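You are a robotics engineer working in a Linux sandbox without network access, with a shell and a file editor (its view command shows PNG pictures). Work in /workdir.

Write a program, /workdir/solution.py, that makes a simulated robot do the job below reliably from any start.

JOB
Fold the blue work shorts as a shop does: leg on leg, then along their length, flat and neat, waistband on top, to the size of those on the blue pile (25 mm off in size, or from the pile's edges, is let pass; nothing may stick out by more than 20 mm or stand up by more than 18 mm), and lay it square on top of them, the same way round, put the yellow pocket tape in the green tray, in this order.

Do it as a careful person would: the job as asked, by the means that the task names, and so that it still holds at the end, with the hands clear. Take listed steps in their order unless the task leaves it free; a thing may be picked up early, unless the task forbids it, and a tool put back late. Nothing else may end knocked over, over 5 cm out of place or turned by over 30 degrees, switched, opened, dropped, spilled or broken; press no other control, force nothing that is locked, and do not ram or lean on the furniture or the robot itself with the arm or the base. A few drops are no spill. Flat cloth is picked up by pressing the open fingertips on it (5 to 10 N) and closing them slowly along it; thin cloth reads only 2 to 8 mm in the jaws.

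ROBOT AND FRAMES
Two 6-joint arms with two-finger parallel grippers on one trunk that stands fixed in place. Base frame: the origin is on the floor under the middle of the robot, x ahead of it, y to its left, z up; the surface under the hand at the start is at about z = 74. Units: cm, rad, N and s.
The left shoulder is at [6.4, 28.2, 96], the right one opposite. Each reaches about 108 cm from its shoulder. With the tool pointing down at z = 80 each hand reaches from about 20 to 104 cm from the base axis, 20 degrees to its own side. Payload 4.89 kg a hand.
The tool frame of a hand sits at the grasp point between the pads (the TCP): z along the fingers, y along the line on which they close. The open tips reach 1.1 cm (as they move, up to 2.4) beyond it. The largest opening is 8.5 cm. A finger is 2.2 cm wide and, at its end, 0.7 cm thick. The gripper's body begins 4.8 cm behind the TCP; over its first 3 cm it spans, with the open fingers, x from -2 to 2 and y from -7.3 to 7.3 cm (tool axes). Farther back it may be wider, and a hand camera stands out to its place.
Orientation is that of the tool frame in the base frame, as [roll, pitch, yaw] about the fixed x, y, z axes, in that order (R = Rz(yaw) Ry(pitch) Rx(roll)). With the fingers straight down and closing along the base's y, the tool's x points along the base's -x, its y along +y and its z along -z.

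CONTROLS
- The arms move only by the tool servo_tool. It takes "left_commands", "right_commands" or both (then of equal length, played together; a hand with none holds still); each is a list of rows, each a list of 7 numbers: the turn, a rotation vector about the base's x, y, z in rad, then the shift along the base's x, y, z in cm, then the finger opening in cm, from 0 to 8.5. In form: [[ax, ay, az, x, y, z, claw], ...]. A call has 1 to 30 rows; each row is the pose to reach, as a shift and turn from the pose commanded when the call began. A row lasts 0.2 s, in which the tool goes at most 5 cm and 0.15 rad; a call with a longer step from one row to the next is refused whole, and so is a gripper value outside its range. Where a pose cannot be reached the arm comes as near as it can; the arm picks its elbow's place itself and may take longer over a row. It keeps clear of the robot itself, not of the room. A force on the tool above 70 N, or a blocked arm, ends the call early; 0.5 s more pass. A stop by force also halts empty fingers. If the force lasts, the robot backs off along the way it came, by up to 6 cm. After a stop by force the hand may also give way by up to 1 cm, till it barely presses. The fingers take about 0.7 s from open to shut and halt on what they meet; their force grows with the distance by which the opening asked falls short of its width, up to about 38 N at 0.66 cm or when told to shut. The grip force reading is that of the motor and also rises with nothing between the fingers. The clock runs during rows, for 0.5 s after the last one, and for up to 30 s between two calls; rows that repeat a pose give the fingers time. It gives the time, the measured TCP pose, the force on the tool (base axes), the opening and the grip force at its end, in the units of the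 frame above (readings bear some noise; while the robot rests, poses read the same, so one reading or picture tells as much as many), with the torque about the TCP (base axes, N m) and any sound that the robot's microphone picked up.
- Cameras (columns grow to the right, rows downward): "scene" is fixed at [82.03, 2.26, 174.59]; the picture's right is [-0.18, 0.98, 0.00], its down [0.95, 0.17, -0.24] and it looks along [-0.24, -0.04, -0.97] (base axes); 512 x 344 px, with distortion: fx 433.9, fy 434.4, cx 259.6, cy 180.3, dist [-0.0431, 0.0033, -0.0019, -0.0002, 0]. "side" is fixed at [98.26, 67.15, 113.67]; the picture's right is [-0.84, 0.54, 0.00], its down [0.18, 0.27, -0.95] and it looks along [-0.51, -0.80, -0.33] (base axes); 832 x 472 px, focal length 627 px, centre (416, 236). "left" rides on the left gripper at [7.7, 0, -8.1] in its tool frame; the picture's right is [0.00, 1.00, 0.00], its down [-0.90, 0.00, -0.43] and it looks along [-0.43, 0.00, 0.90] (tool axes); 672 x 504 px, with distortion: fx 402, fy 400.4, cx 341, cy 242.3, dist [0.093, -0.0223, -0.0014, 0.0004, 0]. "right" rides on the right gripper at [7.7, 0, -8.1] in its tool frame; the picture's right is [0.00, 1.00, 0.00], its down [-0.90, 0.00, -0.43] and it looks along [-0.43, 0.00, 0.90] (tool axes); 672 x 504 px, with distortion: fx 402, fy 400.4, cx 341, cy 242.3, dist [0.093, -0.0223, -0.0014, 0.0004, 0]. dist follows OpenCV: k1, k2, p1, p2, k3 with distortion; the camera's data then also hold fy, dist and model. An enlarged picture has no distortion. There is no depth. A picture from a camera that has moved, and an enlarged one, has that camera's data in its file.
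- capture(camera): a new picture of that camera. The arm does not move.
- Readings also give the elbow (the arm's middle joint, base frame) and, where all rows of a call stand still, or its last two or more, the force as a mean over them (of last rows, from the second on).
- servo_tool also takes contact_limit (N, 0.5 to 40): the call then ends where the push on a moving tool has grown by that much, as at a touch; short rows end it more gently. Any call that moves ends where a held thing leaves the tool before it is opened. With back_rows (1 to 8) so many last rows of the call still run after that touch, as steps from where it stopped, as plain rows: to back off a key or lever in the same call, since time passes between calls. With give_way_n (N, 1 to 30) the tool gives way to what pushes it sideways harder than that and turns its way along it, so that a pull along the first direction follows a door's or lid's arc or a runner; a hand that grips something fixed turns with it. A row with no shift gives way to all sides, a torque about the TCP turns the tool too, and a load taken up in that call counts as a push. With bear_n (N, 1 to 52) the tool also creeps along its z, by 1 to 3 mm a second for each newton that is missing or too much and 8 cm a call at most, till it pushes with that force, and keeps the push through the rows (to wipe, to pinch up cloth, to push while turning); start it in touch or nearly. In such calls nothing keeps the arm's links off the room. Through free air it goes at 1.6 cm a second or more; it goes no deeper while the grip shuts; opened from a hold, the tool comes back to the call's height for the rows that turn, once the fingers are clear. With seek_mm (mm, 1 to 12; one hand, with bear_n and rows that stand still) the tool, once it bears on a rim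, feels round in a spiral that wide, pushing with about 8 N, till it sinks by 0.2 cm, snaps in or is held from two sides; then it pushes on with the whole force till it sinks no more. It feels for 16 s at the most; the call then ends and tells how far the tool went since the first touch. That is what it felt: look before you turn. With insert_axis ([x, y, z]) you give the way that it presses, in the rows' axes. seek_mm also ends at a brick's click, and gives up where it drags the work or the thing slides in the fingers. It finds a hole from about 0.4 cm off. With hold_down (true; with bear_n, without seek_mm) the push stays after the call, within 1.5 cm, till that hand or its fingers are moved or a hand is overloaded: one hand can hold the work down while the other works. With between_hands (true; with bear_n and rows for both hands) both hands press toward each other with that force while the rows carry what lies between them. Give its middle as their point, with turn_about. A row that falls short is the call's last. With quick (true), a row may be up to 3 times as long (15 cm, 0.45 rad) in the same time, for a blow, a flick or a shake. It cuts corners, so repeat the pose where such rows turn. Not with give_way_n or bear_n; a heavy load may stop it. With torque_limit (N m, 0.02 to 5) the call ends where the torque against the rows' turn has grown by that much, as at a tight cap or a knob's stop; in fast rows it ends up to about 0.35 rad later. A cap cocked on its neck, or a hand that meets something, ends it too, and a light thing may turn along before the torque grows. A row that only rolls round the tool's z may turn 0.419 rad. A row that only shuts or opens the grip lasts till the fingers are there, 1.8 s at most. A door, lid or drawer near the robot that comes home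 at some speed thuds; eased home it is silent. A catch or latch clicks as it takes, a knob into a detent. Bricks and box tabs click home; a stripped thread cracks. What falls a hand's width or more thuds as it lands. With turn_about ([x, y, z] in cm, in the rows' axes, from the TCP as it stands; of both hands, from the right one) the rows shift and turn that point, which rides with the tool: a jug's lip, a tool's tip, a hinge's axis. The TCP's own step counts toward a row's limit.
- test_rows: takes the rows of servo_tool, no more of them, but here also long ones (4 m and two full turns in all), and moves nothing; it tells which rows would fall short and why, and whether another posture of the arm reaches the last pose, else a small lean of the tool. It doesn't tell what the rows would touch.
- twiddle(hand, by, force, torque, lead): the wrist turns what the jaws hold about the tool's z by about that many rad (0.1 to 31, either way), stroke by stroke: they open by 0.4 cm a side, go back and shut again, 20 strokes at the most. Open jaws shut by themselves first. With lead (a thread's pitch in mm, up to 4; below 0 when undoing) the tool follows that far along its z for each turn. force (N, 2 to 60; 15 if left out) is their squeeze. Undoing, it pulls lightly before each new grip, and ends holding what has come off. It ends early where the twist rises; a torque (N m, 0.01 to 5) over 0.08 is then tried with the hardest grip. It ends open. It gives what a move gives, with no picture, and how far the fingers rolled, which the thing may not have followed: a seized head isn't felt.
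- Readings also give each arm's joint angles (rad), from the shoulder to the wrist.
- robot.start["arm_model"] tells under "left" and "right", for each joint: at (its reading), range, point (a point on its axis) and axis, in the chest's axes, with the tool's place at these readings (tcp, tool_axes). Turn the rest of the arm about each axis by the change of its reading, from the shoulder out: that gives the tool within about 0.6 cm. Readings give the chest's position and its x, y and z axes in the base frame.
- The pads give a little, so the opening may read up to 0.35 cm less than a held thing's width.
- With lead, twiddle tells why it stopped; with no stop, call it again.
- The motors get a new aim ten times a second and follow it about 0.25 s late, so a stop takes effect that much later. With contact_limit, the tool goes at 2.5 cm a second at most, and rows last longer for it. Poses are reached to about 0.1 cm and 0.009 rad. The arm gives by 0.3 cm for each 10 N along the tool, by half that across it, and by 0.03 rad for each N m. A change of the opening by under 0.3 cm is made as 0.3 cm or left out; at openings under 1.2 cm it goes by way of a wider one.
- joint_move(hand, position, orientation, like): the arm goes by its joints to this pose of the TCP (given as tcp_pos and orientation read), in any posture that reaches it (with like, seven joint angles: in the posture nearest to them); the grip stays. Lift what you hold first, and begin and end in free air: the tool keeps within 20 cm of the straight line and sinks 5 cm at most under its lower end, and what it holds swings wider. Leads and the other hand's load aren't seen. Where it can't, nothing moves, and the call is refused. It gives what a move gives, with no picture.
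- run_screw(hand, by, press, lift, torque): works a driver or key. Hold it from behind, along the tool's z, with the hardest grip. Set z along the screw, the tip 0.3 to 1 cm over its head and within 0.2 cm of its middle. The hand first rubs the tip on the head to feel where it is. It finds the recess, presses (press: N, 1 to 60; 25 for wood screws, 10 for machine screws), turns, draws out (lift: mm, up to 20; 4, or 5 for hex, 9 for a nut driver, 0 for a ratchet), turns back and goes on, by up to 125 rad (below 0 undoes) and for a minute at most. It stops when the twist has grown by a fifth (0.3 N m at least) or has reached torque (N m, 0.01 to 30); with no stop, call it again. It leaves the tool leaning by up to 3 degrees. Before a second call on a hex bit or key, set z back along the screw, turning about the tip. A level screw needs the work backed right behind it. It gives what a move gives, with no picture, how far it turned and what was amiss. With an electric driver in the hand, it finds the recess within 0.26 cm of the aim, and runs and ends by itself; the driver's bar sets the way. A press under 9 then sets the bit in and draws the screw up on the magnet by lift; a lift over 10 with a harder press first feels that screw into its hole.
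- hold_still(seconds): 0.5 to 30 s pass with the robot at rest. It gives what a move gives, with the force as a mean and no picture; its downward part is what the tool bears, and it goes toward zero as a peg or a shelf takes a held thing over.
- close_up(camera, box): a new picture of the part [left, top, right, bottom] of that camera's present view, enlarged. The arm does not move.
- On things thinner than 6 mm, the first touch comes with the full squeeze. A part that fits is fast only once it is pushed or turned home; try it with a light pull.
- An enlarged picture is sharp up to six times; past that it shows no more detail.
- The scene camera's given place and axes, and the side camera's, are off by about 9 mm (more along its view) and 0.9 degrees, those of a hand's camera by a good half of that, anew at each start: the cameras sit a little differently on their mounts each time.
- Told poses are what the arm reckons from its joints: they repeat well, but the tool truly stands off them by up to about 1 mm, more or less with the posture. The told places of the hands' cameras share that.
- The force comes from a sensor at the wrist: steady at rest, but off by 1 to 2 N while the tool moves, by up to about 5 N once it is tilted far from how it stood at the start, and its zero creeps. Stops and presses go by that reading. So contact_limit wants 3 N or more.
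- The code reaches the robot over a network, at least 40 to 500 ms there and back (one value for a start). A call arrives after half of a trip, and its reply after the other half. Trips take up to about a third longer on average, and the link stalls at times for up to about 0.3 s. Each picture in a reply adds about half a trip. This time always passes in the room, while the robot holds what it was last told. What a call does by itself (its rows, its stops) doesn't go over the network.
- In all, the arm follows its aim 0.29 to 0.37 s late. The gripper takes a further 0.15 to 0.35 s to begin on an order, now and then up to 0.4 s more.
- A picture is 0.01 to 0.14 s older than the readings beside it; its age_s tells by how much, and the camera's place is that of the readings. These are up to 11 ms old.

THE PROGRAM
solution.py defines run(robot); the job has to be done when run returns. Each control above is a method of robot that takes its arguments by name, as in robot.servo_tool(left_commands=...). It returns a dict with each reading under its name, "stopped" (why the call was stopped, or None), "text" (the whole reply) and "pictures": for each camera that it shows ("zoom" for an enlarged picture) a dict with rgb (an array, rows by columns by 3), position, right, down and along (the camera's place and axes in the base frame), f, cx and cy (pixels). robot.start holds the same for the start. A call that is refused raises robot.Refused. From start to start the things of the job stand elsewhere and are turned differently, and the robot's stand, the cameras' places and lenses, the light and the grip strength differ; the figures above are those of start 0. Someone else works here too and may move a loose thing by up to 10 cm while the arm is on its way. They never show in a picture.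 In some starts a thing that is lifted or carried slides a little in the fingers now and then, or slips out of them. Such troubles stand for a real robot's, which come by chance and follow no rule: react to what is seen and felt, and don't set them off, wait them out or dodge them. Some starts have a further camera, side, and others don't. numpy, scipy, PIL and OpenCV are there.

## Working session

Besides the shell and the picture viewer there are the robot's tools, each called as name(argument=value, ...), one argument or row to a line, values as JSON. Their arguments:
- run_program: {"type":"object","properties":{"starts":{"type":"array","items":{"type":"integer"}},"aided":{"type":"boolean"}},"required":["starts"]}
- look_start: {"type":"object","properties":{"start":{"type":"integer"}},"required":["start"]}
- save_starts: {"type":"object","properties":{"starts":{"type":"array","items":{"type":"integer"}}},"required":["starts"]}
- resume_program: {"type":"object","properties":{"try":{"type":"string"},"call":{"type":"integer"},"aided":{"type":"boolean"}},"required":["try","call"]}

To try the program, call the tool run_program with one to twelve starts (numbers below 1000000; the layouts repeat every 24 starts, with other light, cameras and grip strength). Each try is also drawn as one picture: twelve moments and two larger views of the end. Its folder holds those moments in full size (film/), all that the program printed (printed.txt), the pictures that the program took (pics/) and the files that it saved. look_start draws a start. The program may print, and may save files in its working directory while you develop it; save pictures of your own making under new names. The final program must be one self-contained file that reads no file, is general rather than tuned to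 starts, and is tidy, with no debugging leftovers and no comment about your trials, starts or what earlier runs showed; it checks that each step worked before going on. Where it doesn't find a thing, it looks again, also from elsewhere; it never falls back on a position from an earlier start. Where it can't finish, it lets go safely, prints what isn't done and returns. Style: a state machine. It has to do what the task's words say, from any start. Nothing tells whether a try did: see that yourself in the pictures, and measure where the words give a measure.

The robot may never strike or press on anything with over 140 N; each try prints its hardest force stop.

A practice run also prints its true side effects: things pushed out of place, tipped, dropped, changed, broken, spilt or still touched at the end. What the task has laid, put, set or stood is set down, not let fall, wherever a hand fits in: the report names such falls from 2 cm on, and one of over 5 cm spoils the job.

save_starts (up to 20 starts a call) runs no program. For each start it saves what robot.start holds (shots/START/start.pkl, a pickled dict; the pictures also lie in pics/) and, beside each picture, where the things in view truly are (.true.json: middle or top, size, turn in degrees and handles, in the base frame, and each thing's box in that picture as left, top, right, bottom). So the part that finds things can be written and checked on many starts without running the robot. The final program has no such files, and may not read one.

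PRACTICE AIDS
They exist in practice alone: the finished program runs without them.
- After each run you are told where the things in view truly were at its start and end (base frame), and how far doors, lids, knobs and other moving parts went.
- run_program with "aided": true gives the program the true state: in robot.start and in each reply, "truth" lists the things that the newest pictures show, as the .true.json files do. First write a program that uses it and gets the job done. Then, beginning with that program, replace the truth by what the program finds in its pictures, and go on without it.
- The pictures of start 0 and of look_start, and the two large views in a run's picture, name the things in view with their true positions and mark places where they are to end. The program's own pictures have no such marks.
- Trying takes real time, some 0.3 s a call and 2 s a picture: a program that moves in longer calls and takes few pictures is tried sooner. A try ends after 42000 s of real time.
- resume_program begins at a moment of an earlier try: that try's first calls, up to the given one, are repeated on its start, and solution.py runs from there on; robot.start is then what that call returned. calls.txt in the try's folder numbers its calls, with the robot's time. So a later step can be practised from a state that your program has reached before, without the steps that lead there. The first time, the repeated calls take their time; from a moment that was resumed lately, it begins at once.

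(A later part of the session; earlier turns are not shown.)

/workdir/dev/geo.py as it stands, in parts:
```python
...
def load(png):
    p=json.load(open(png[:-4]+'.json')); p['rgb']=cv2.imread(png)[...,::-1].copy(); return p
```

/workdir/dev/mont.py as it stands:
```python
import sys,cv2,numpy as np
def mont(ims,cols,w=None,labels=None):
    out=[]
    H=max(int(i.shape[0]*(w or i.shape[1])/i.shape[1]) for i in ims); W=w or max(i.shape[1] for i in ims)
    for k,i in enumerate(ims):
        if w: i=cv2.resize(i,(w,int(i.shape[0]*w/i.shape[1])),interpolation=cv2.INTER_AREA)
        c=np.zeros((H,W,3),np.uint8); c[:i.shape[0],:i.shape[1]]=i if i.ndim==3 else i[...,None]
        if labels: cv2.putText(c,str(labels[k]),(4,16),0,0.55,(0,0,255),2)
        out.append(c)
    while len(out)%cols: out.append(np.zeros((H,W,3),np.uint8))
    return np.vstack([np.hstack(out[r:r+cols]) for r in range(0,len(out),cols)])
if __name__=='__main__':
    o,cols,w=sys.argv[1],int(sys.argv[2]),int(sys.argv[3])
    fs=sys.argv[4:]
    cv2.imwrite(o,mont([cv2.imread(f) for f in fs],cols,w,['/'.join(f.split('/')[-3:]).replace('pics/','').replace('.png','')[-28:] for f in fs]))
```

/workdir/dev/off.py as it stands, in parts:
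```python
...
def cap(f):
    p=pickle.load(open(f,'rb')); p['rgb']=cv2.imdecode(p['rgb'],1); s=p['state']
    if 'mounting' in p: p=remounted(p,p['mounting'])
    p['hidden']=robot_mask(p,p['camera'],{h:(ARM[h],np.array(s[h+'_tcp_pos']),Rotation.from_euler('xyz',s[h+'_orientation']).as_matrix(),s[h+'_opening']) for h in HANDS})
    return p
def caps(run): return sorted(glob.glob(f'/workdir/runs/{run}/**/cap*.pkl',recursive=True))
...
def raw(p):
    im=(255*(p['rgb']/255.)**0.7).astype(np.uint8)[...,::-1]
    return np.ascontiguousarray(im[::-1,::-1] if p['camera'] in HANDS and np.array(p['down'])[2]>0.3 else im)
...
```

```bash
cd /workdir; ls runs | tail -5; cat dev/dbg.py
```

```text
018_start110
018_start125
018_start128
018_start98
019_start102


import time, pickle, traceback
np.set_printoptions(precision=1, suppress=True, linewidth=220, legacy='1.25')
T0 = time.time()
LOG = open('log.txt', 'w')
def log(*a): print(*a, file=LOG, flush=True)
def r1(v): return np.round(np.array(v, float), 1).tolist()
HEAPS = {0: (87.1, 3.3), 1: (76.9, -0.4), 2: (91.5, 17.5), 3: (76.5, -0.6), 4: (77.9, 15.9), 5: (88.6, 5.3), 6: (46.7, 5.7), 7: (84.2, 0.5), 8: (84.7, -3.9), 9: (77.6, -0.5), 10: (81.2, -0.4), 11: (58.1, 1.4), 12: (78.3, 5.8), 13: (81.3, 4.2), 14: (90.3, 14.0), 15: (74.2, 2.3), 16: (74.3, 0.9), 17: (79.1, 6.2), 18: (75.4, 16.9), 19: (75.6, 7.8), 20: (86.5, 16.5), 21: (60.2, 0.4), 22: (84.6, 5.6), 23: (89.9, -2.8)}
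class Spy:
    """dev only: logs every call"""
    def __init__(s, robot):
        s.r = robot; s.start = {'arm_model': {h: {'point': [[6.0, 42.0 * SIDE[h], 0.0]]} for h in HANDS}, 'chest position': [0, 0, 96.0], **robot.start}; s.Refused = robot.Refused; s.n = 0; s.last = robot.start; s.truth = robot.start.get('truth'); s.tag = ''; s.known = None; s.body = None
    def shorts(s):
        for t in s.truth or []:
            if 'own_corners' in t: s.known = t
        return s.known
    def __getattr__(s, name):
        def call(**kw):
            r = getattr(s.r, name)(**kw); s.n += 1
            s.truth = r.get('truth', s.truth)
            if name == 'capture':
                p = dict(r['pictures'][kw['camera']]); l = s.last
                p['state'] = {k: v for k, v in l.items() if k.startswith(('left_', 'right_'))}; p['truth'] = s.truth; p['camera'] = kw['camera']; p['tag'] = s.tag
                p['mounting'] = s.body.mounting.get(kw['camera'], np.zeros(6))
                p['rgb'] = cv2.imencode('.png', p['rgb'], [cv2.IMWRITE_PNG_COMPRESSION, 1])[1]
                pickle.dump(p, open('cap%03d.pkl' % s.n, 'wb'))
                log('  #%d capture %s %s' % (s.n, kw['camera'], s.tag))
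            elif 'left_tcp_pos' in r:
                s.last = r
                n = len(kw.get('left_commands', kw.get('right_commands', [])))
                log('  #%d rows %d wall %.0f t %.1f' % (s.n, n, time.time() - T0, r['time']), (r['stopped'] or '')[:110],
                    *['%s %s F%s o%.2f' % (h[0].upper(), np.array(r[h + '_tcp_pos']), np.array(r[h + '_wrist_force']), r[h + '_opening']) for h in HANDS if h + '_commands' in kw])
                for line in r['text'].split('\n'):
                    if any(w in line for w in ('out of reach', 'short by', 'sound', 'heard', 'slip', 'left the')): log('     !', line[:220])
                t = s.shorts()
                if t: log('       own', t['own_corners'], 'neck', t['neck'], 'top', t['top_z'], 'open', t['lies_open'])
            return r
        return call
def gaze(eye, target):
    sight = unit(target - eye); y = unit(np.cross(UP, sight)); z = turn(y, 15.5) @ sight
    rot = np.column_stack([np.cross(y, z), y, z]); return Pose(eye - rot @ Body.CAMERA, rot, WIDE)
class Logged(Job):
    CAP = 270.0
    def __init__(s, robot):
        s.spy = Spy(robot); super().__init__(s.spy); s.spy.body = s.body; t = s.spy.shorts()
        s.layout = robot.layout if type(robot).__name__ == 'Mock' else t and min(HEAPS, key=lambda n: dist(HEAPS[n], t['centre'][:2]))
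        s.trail = []
    def tag(s, t): s.spy.tag = t; log('==', t)
    def snap(s, *cams):
        for c in cams:
            try: s.body.capture(c)
            except s.spy.Refused: pass
    def own(s, frame):
        t = s.spy.shorts()
        if not t: return ''
        f = lambda q: r1([*frame.local(q[:2]), q[2]])
        return 'C %s W %s %s H %s %s top %s box %s' % (f(t['neck']), *[f(t['own_corners'][k]) for k in (2, 3, 0, 1)], t['top_z'], [f(q)[:2] for q in t.get('corners', [])])
    def step(s, state):
        s.tag(state.name); s.trail.append(state.name)
        if s.spy.last['time'] > s.CAP and state not in (State.CHECK_STACK, State.STOW_TAPE, State.CHECK_TAPE): print('time cap'); return State.GIVE_UP
        try: nxt = super().step(state)
        except (Trouble, s.spy.Refused) as e: log('TROUBLE', repr(e)[:300]); s.tag('trouble'); s.snap('scene', 'side'); raise
        sc = s.scene
        if state is State.CALIBRATE:
            log('mount', {h: np.round(m, 2).tolist() for h, m in s.body.mounting.items()}, 'pile', sc.pile.origin, sc.pile.yaw, 'tray', sc.tray.origin, sc.tray.yaw, 'tape', sc.tape.origin, 'table', sc.table.middle, sc.table.yaw, sc.table.half)
            log([t for t in s.spy.truth or [] if 'own_corners' not in t])
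        if state is State.INSPECT and s.shorts: log('area', s.shorts.area, 'seam', s.seam and (s.seam[0].origin, s.seam[0].yaw, s.seam[1], dist(s.seam[0].origin, s.seam[1]), r1(s.shorts.widths(s.seam[0])), 'band', s.shorts.band(s.seam[0])), 'lay', s.lay and (s.lay.frame.origin, s.lay.frame.yaw, s.lay.ends, s.shorts.notch(*s.lay.ends)))
        if state in (State.LAY_DOUBLED, State.CHECK_LEGS) and s.doubled: log('doubled', s.doubled.origin, s.doubled.yaw, s.own(s.doubled), 'twist', s.hands.twist)
        if state is State.CHECK_LEGS and s.shorts:
            shape = s.doubled.place(HALF_SHORTS); log('lacks', s.shorts.lacks(shape, sc.table), 'beyond', s.shorts.beyond(shape), 'pile', sc.pile.origin, sc.pile.yaw); s.snap('side')
        return nxt
    def run(s):
        try: super().run()
        except Exception: log(traceback.format_exc()); print(traceback.format_exc()[-700:]); s.snap('scene', 'side', 'left', 'right')
        print(' '.join(s.trail), 't %.0f' % s.spy.last['time'])
def restore(s, mount, pile, tray, tape, table):
    s.body.mounting.update({h: np.array(m) for h, m in mount.items()}); sc = s.scene
    sc.pile, sc.tray, sc.tape = Frame(*pile), Frame(*tray), Frame(tape, 0.0)
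    t = sc.table = Table.__new__(Table); t.middle, t.yaw, t.half = np.array(table[0]), table[1], np.array(table[2])
    t.inward = direction(t.yaw); t.across = left_of(t.inward); t.mask = t.clearance(Grid.XY) > 0.0
    for h in HANDS:
        if s.body.opening(h) > 1.6: s.body.aim[h] = s.body.aim[h]._replace(grip=min(s.body.opening(h), WIDE))
R36 = ({'left': [0.17, -0.08, -0.0, 0.07, 0.23, -0.05], 'right': [-0.17, 0.27, 0.29, 0.32, 0.29, 0.09]}, ([73.3, -18.2], -17.3), ([55.4, -35.9], 90.0), [52.9, -21.4], ([78.4, -6.4], 0.0, [30.8, 54.8]))
```

```bash
cd /workdir; grep -v own runs/019_start102/log.txt | cut -c1-220; ls runs/019_start102 runs/019_start102/pics; cat dev/s14.py
```

```text
  #1 capture left 
  #2 capture right 
== LEG_ON_LEG
  #3 rows 9 wall 1582 t 103.7  L [67.   6.9 76.1] F[-0.1  0.3  0.1] o7.00 R [45.8 11.2 76.2] F[-0.4 -0.3  1.9] o7.04
  #4 rows 17 wall 1711 t 107.9  L [67.2  7.  76.8] F[ 0.4 -0.3  6.1] o0.84 R [45.9 11.2 77. ] F[ 2.4 -0.6  7.2] o0.60
  #5 rows 2 wall 1766 t 109.8  L [66.9  7.  79.8] F[-0.5  0.2 -0.7] o0.84 R [45.7 11.2 80. ] F[ 0.9  0.3 -0.6] o0.48
== LAY_DOUBLED
  #6 capture left LAY_DOUBLED
  #7 rows 15 wall 1883 t 113.8  L [ 61.4  12.4 126.4] F[-0.5 -1.1 -1.7] o0.84 R [ 50.   11.4 108. ] F[-0.7 -1.2  0.1] o0.48
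  #8 capture side LAY_DOUBLED
  #9 capture scene LAY_DOUBLED
== LAY_DOUBLED
  #10 rows 15 wall 2004 t 118.1  L [ 48.8 -16.3 129.4] F[-1.3  0.4 -2.3] o0.72 R [ 33.3  -7.  116.3] F[ 1.7 -0.4  0.9] o0.44
  #11 rows 22 wall 2168 t 124.0  L [78.6 33.5 77.1] F[-3.5  0.   2. ] o0.48 R [56.3 30.9 77.7] F[2.2 0.9 3.1] o0.44
  #12 rows 7 wall 2223 t 126.2  L [78.6 36.7 82.3] F[0.3 0.1 0.5] o2.60 R [54.4 32.3 83.3] F[-0.3  0.6  0.1] o2.56
doubled [81. 34.] 5.0 C [1.2, 0.2, 74.3] W [0.4, 17.3, 76.3] [0.7, 17.4, 74.4] H [-45.2, 27.4, 75.4] [-44.8, 24.3, 78.2] top 80.2 box [[-43.6, 4.3], [-45.2, 27.4], [0.6, 18.1], [1.2, -0.4]] twist {'left': 5.3290705182007
== CHECK_LEGS
  #13 rows 12 wall 2231 t 129.4  L [ 63.6  17.3 117.8] F[ 0.   0.5 -0.4] o8.52 R [ 62.7 -33.7 117.7] F[ 0.2  0.2 -0.6] o8.52
  #14 capture left CHECK_LEGS
  #15 capture right CHECK_LEGS
doubled [81.3 34.1] 4.207439187965371 C [0.8, 0.3, 74.3] W [0.3, 17.4, 76.3] [0.6, 17.5, 74.4] H [-45.1, 28.1, 75.4] [-44.8, 25.0, 78.2] top 80.2 box [[-43.9, 5.0], [-45.1, 28.1], [0.5, 18.2], [0.9, -0.3]] twist {'left':
lacks 3.1264102458953857 beyond (1.5, array([84. , 19.2])) pile [ 42.4 -21.2] 11.003640611024565
  #16 capture side CHECK_LEGS
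runs/019_start102:
calls.txt
cap001.pkl
cap002.pkl
cap006.pkl
cap008.pkl
cap009.pkl
cap014.pkl
cap015.pkl
cap016.pkl
film
film.png
log.txt
pics
printed.txt
solution.py

runs/019_start102/pics:
063_left.json
063_left.png
064_right.json
064_right.png
070_left.json
070_left.png
072_side.json
072_side.png
073_scene.json
073_scene.png
079_left.json
079_left.png
080_right.json
080_right.png
081_side.json
081_side.png
"""raw pictures of a tag"""
from off import *
ims=[]
tags=sys.argv[2].split(','); cams=sys.argv[3].split(',') if len(sys.argv)>3 else None
for r in sys.argv[1].split(','):
    r=r.replace('_','_start')
    for f in caps(r):
        p=pickle.load(open(f,'rb'))
        if p['tag'] not in tags or (cams and p['camera'] not in cams): continue
        p=cap(f); im=raw(p); cv2.putText(im,'%s %s %s'%(r[4:],f[-7:-4],p['camera']),(10,20),0,0.6,(0,0,255),2); ims.append(im)
cv2.imwrite('/tmp/a.png',mont(ims,int(sys.argv[4]) if len(sys.argv)>4 else 3,int(sys.argv[5]) if len(sys.argv)>5 else 672))
```

```bash
cd /workdir/dev; python s14.py 019_102 LAY_DOUBLED,CHECK_LEGS left,side 2 760
```

```text
(no output)
```

View /tmp/a.png

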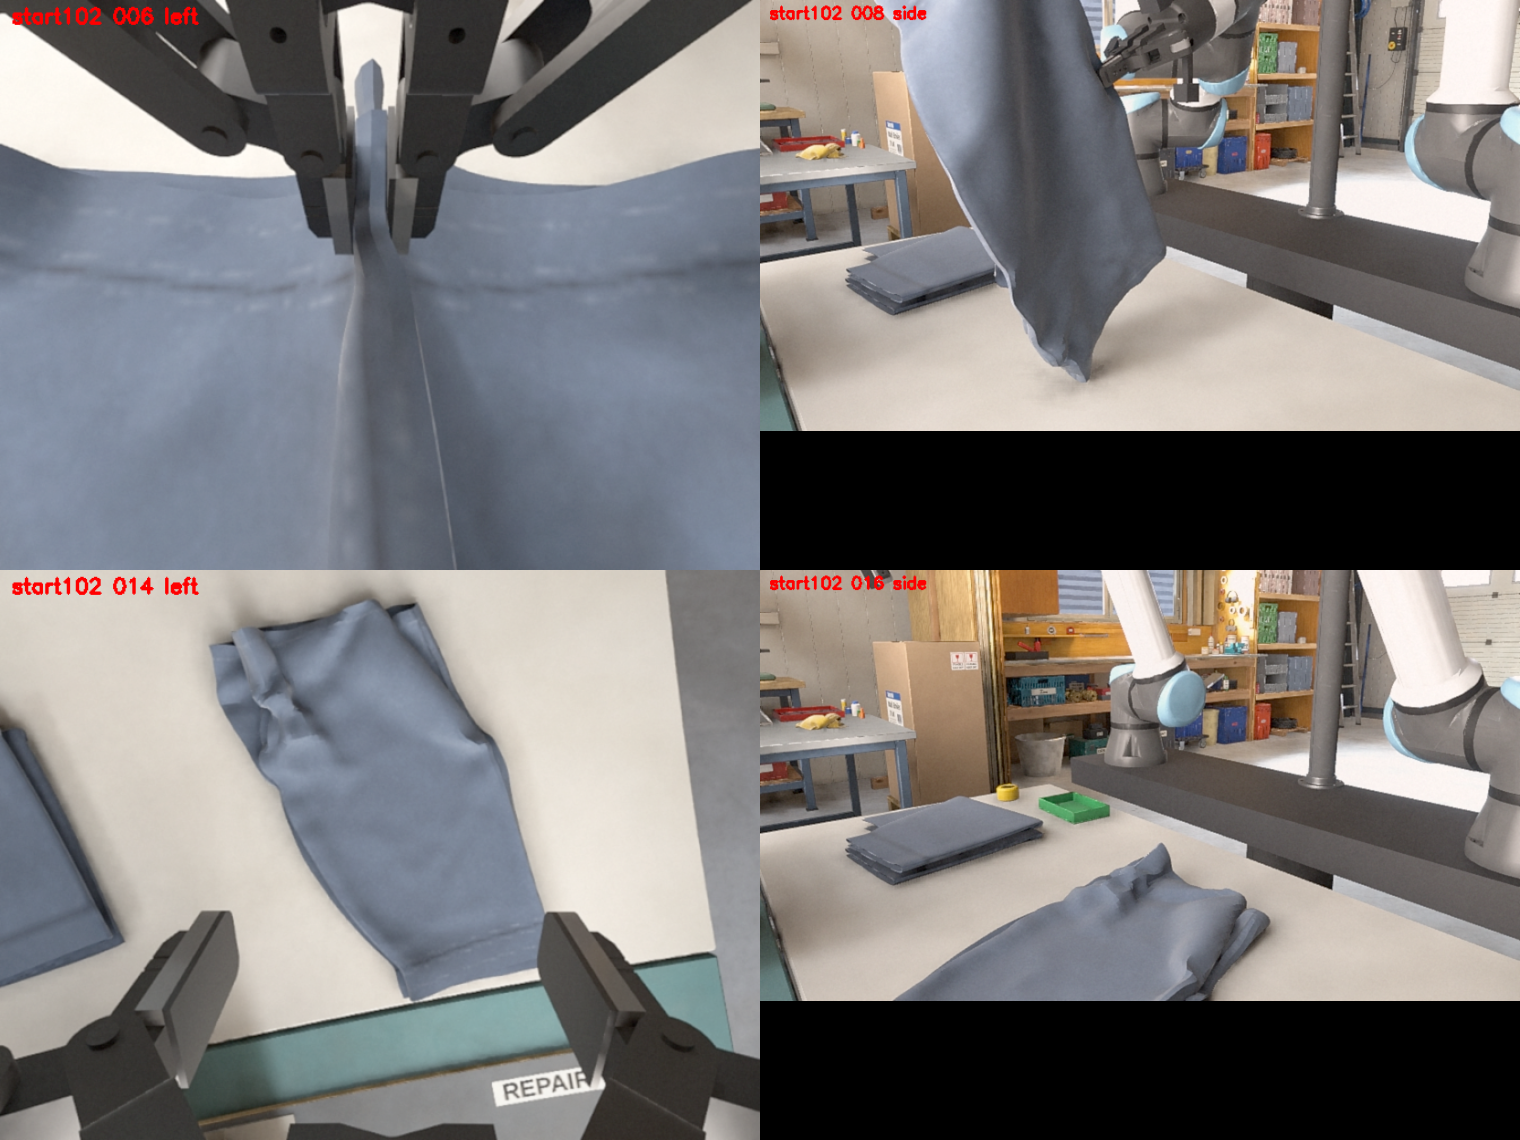

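```bash
cd /workdir/dev; cat off.py | head -60; cat s1.py; cat > s18.py <<'EOF'
"""left picture of the last INSPECT before each LEG_ON_LEG, and the CHECK_LEGS picture after it"""
from off import *
ims=[]
for r in sys.argv[1].split(','):
    r=r.replace('_','_start'); last=None; prev=None
    for f in caps(r):
        p=pickle.load(open(f,'rb'))
        if p['camera']!='left': continue
        if p['tag']=='INSPECT': last=f
        if p['tag']=='CHECK_LEGS' and last:
            for g in (last,f):
                q=cap(g); im=raw(q); cv2.putText(im,'%s %s'%(r,g[-7:-4]),(10,30),0,1.0,(0,0,255),2); ims.append(im)
            last=None
cv2.imwrite('/tmp/a.png',mont(ims,int(sys.argv[2]) if len(sys.argv)>2 else 4,int(sys.argv[3]) if len(sys.argv)>3 else 490))
EOF
python s18.py 018_98,018_102,018_110,018_125,017_96,017_99 4 490
```

```text
import sys,pickle,glob,re; sys.path.insert(0,'/workdir/dev')
from core import *
from mont import mont
np.set_printoptions(precision=1,suppress=True,linewidth=220)
S0=pickle.load(open('/workdir/shots/3/start.pkl','rb'))
ARM={h:Arm(S0,h) for h in HANDS}
def cap(f):
    p=pickle.load(open(f,'rb')); p['rgb']=cv2.imdecode(p['rgb'],1); s=p['state']
    if 'mounting' in p: p=remounted(p,p['mounting'])
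    p['hidden']=robot_mask(p,p['camera'],{h:(ARM[h],np.array(s[h+'_tcp_pos']),Rotation.from_euler('xyz',s[h+'_orientation']).as_matrix(),s[h+'_opening']) for h in HANDS})
    return p
def caps(run): return sorted(glob.glob(f'/workdir/runs/{run}/**/cap*.pkl',recursive=True))
def show(img):
    "grid image -> robot's view (x up, y left), BGR"
    if img.ndim==2: img=np.dstack([img.astype(np.uint8)*255]*3)
    return np.ascontiguousarray(img.transpose(1,0,2)[::-1,::-1,::-1])
def poly(img,pts,col,closed=True,w=1): cv2.polylines(img,[Grid.cells(pts).reshape(-1,1,2)],closed,col,w)
def dot(img,p,col,r=4): cv2.circle(img,tuple(int(v) for v in Grid.cells(np.asarray(p)[:2])),r,col,-1)
def ortho_of(ps,z=74.7,box=(35,125,-55,65),scale=1,own=True):
    img=np.zeros(Grid.SHAPE+(3,),np.uint8)
    for p in ps:
        v=TopView(p,z); img[v.seen]=v.rgb[v.seen]
    img=(255*(img/255.)**0.7).astype(np.uint8)
    if own:
        for t in ps[-1]['truth'] or []:
            if 'own_corners' in t:
                for k,c in enumerate(t['own_corners']+[t['neck']]): dot(img,c,[(255,0,0),(255,0,0),(0,255,0),(0,255,0),(255,255,0)][k],3)
    (c0,r0),(c1,r1)=Grid.cells((box[0],box[2])),Grid.cells((box[1],box[3]))
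    return show(img[r0:r1,c0:c1])
def groups(run):
    G=[]
    for f in caps(run):
        p=cap(f); p['n']=int(f[-7:-4])
        if G and G[-1][-1]['tag']==p['tag'] and G[-1][-1]['n']==p['n']-1: G[-1].append(p)
        else: G.append([p])
    return G
def raw(p):
    im=(255*(p['rgb']/255.)**0.7).astype(np.uint8)[...,::-1]
    return np.ascontiguousarray(im[::-1,::-1] if p['camera'] in HANDS and np.array(p['down'])[2]>0.3 else im)
def zoom(p,c,half=22,z=75.0,px=18,gain=2.0,ticks=True):
    "top view around c, x up / y left, ticks each 10 cm"
    hx,hy=(half,half) if np.isscalar(half) else half
    X,Y=np.meshgrid(c[0]+hx-np.arange(int(2*hx*px))/px,c[1]+hy-np.arange(int(2*hy*px))/px,indexing='ij')
    ps=p if isinstance(p,list) else [p]; out=np.zeros(X.shape+(3,),np.uint8)
    for q in ps:
        pix,d=project(q,np.dstack([X,Y,np.full(X.shape,z)]))
        ok=cv2.remap(np.uint8(~q['hidden']),pix,None,cv2.INTER_NEAREST).astype(bool)&(d>1)
        if len(ps)==1: ok[:]=True
        out[ok]=cv2.remap(q['rgb'],pix,None,cv2.INTER_CUBIC)[ok]
    im=np.ascontiguousarray((255*(1-np.exp(-gain*out/255.)) /(1-np.exp(-gain))).astype(np.uint8)[...,::-1])
    if ticks:
        for x in range(0,140,10):
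            for y in range(-80,80,10):
                u,v=int((c[1]+hy-y)*px),int((c[0]+hx-x)*px); cv2.drawMarker(im,(u,v),(0,0,255),0,5)
                if 0<v<im.shape[0] and 0<=u<10*px: cv2.putText(im,str(x),(2,v),0,0.4,(0,0,255),1)
                if 0<u<im.shape[1] and 0<=v<10*px: cv2.putText(im,str(y),(u,10),0,0.4,(0,0,255),1)
    for t in ps[-1]['truth'] or []:
        if 'own_corners' in t:
            for k,q in enumerate(t['own_corners']+[t['neck']]): cv2.circle(im,(int((c[1]+hy-q[1])*px),int((c[0]+hx-q[0])*px)),4,[(0,0,255),(0,128,255),(0,255,0),(0,160,0),(0,255,255)][k],-1)
    return im
"""INSPECT views of a run, in order, with truth marks"""
from r12 import *
def insp(run,tags=('INSPECT',),px=4.6,half=(36,46)):
    ims=[]; sc=scene_of(run); c=(sc.table.middle[0]-5,sc.table.middle[1]+22) if abs(sc.table.yaw)<20 else (80,8)
    for g in groups(run):
        if g[0]['tag'] in tags:
            ps=[p for p in g if p['camera'] in HANDS]
            if not ps: continue
            if g[0]['tag']=='CHECK_LEGS': ps=ps[:1]
            im=zoom(ps,c,half,74.7,px,2.5)
            cv2.putText(im,'%s %s #%d'%(run[4:],g[0]['tag'][:5],g[0]['n']),(30,im.shape[0]-8),0,0.5,(0,255,255),1); ims.append(im)
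    return ims
if __name__=='__main__':
    ims=[]
    for r in sys.argv[1].split(','): ims+=insp(r,sys.argv[2].split(',') if len(sys.argv)>2 else ('INSPECT',))[1:]
    cv2.imwrite('/tmp/a.png',mont(ims,4,470))
```

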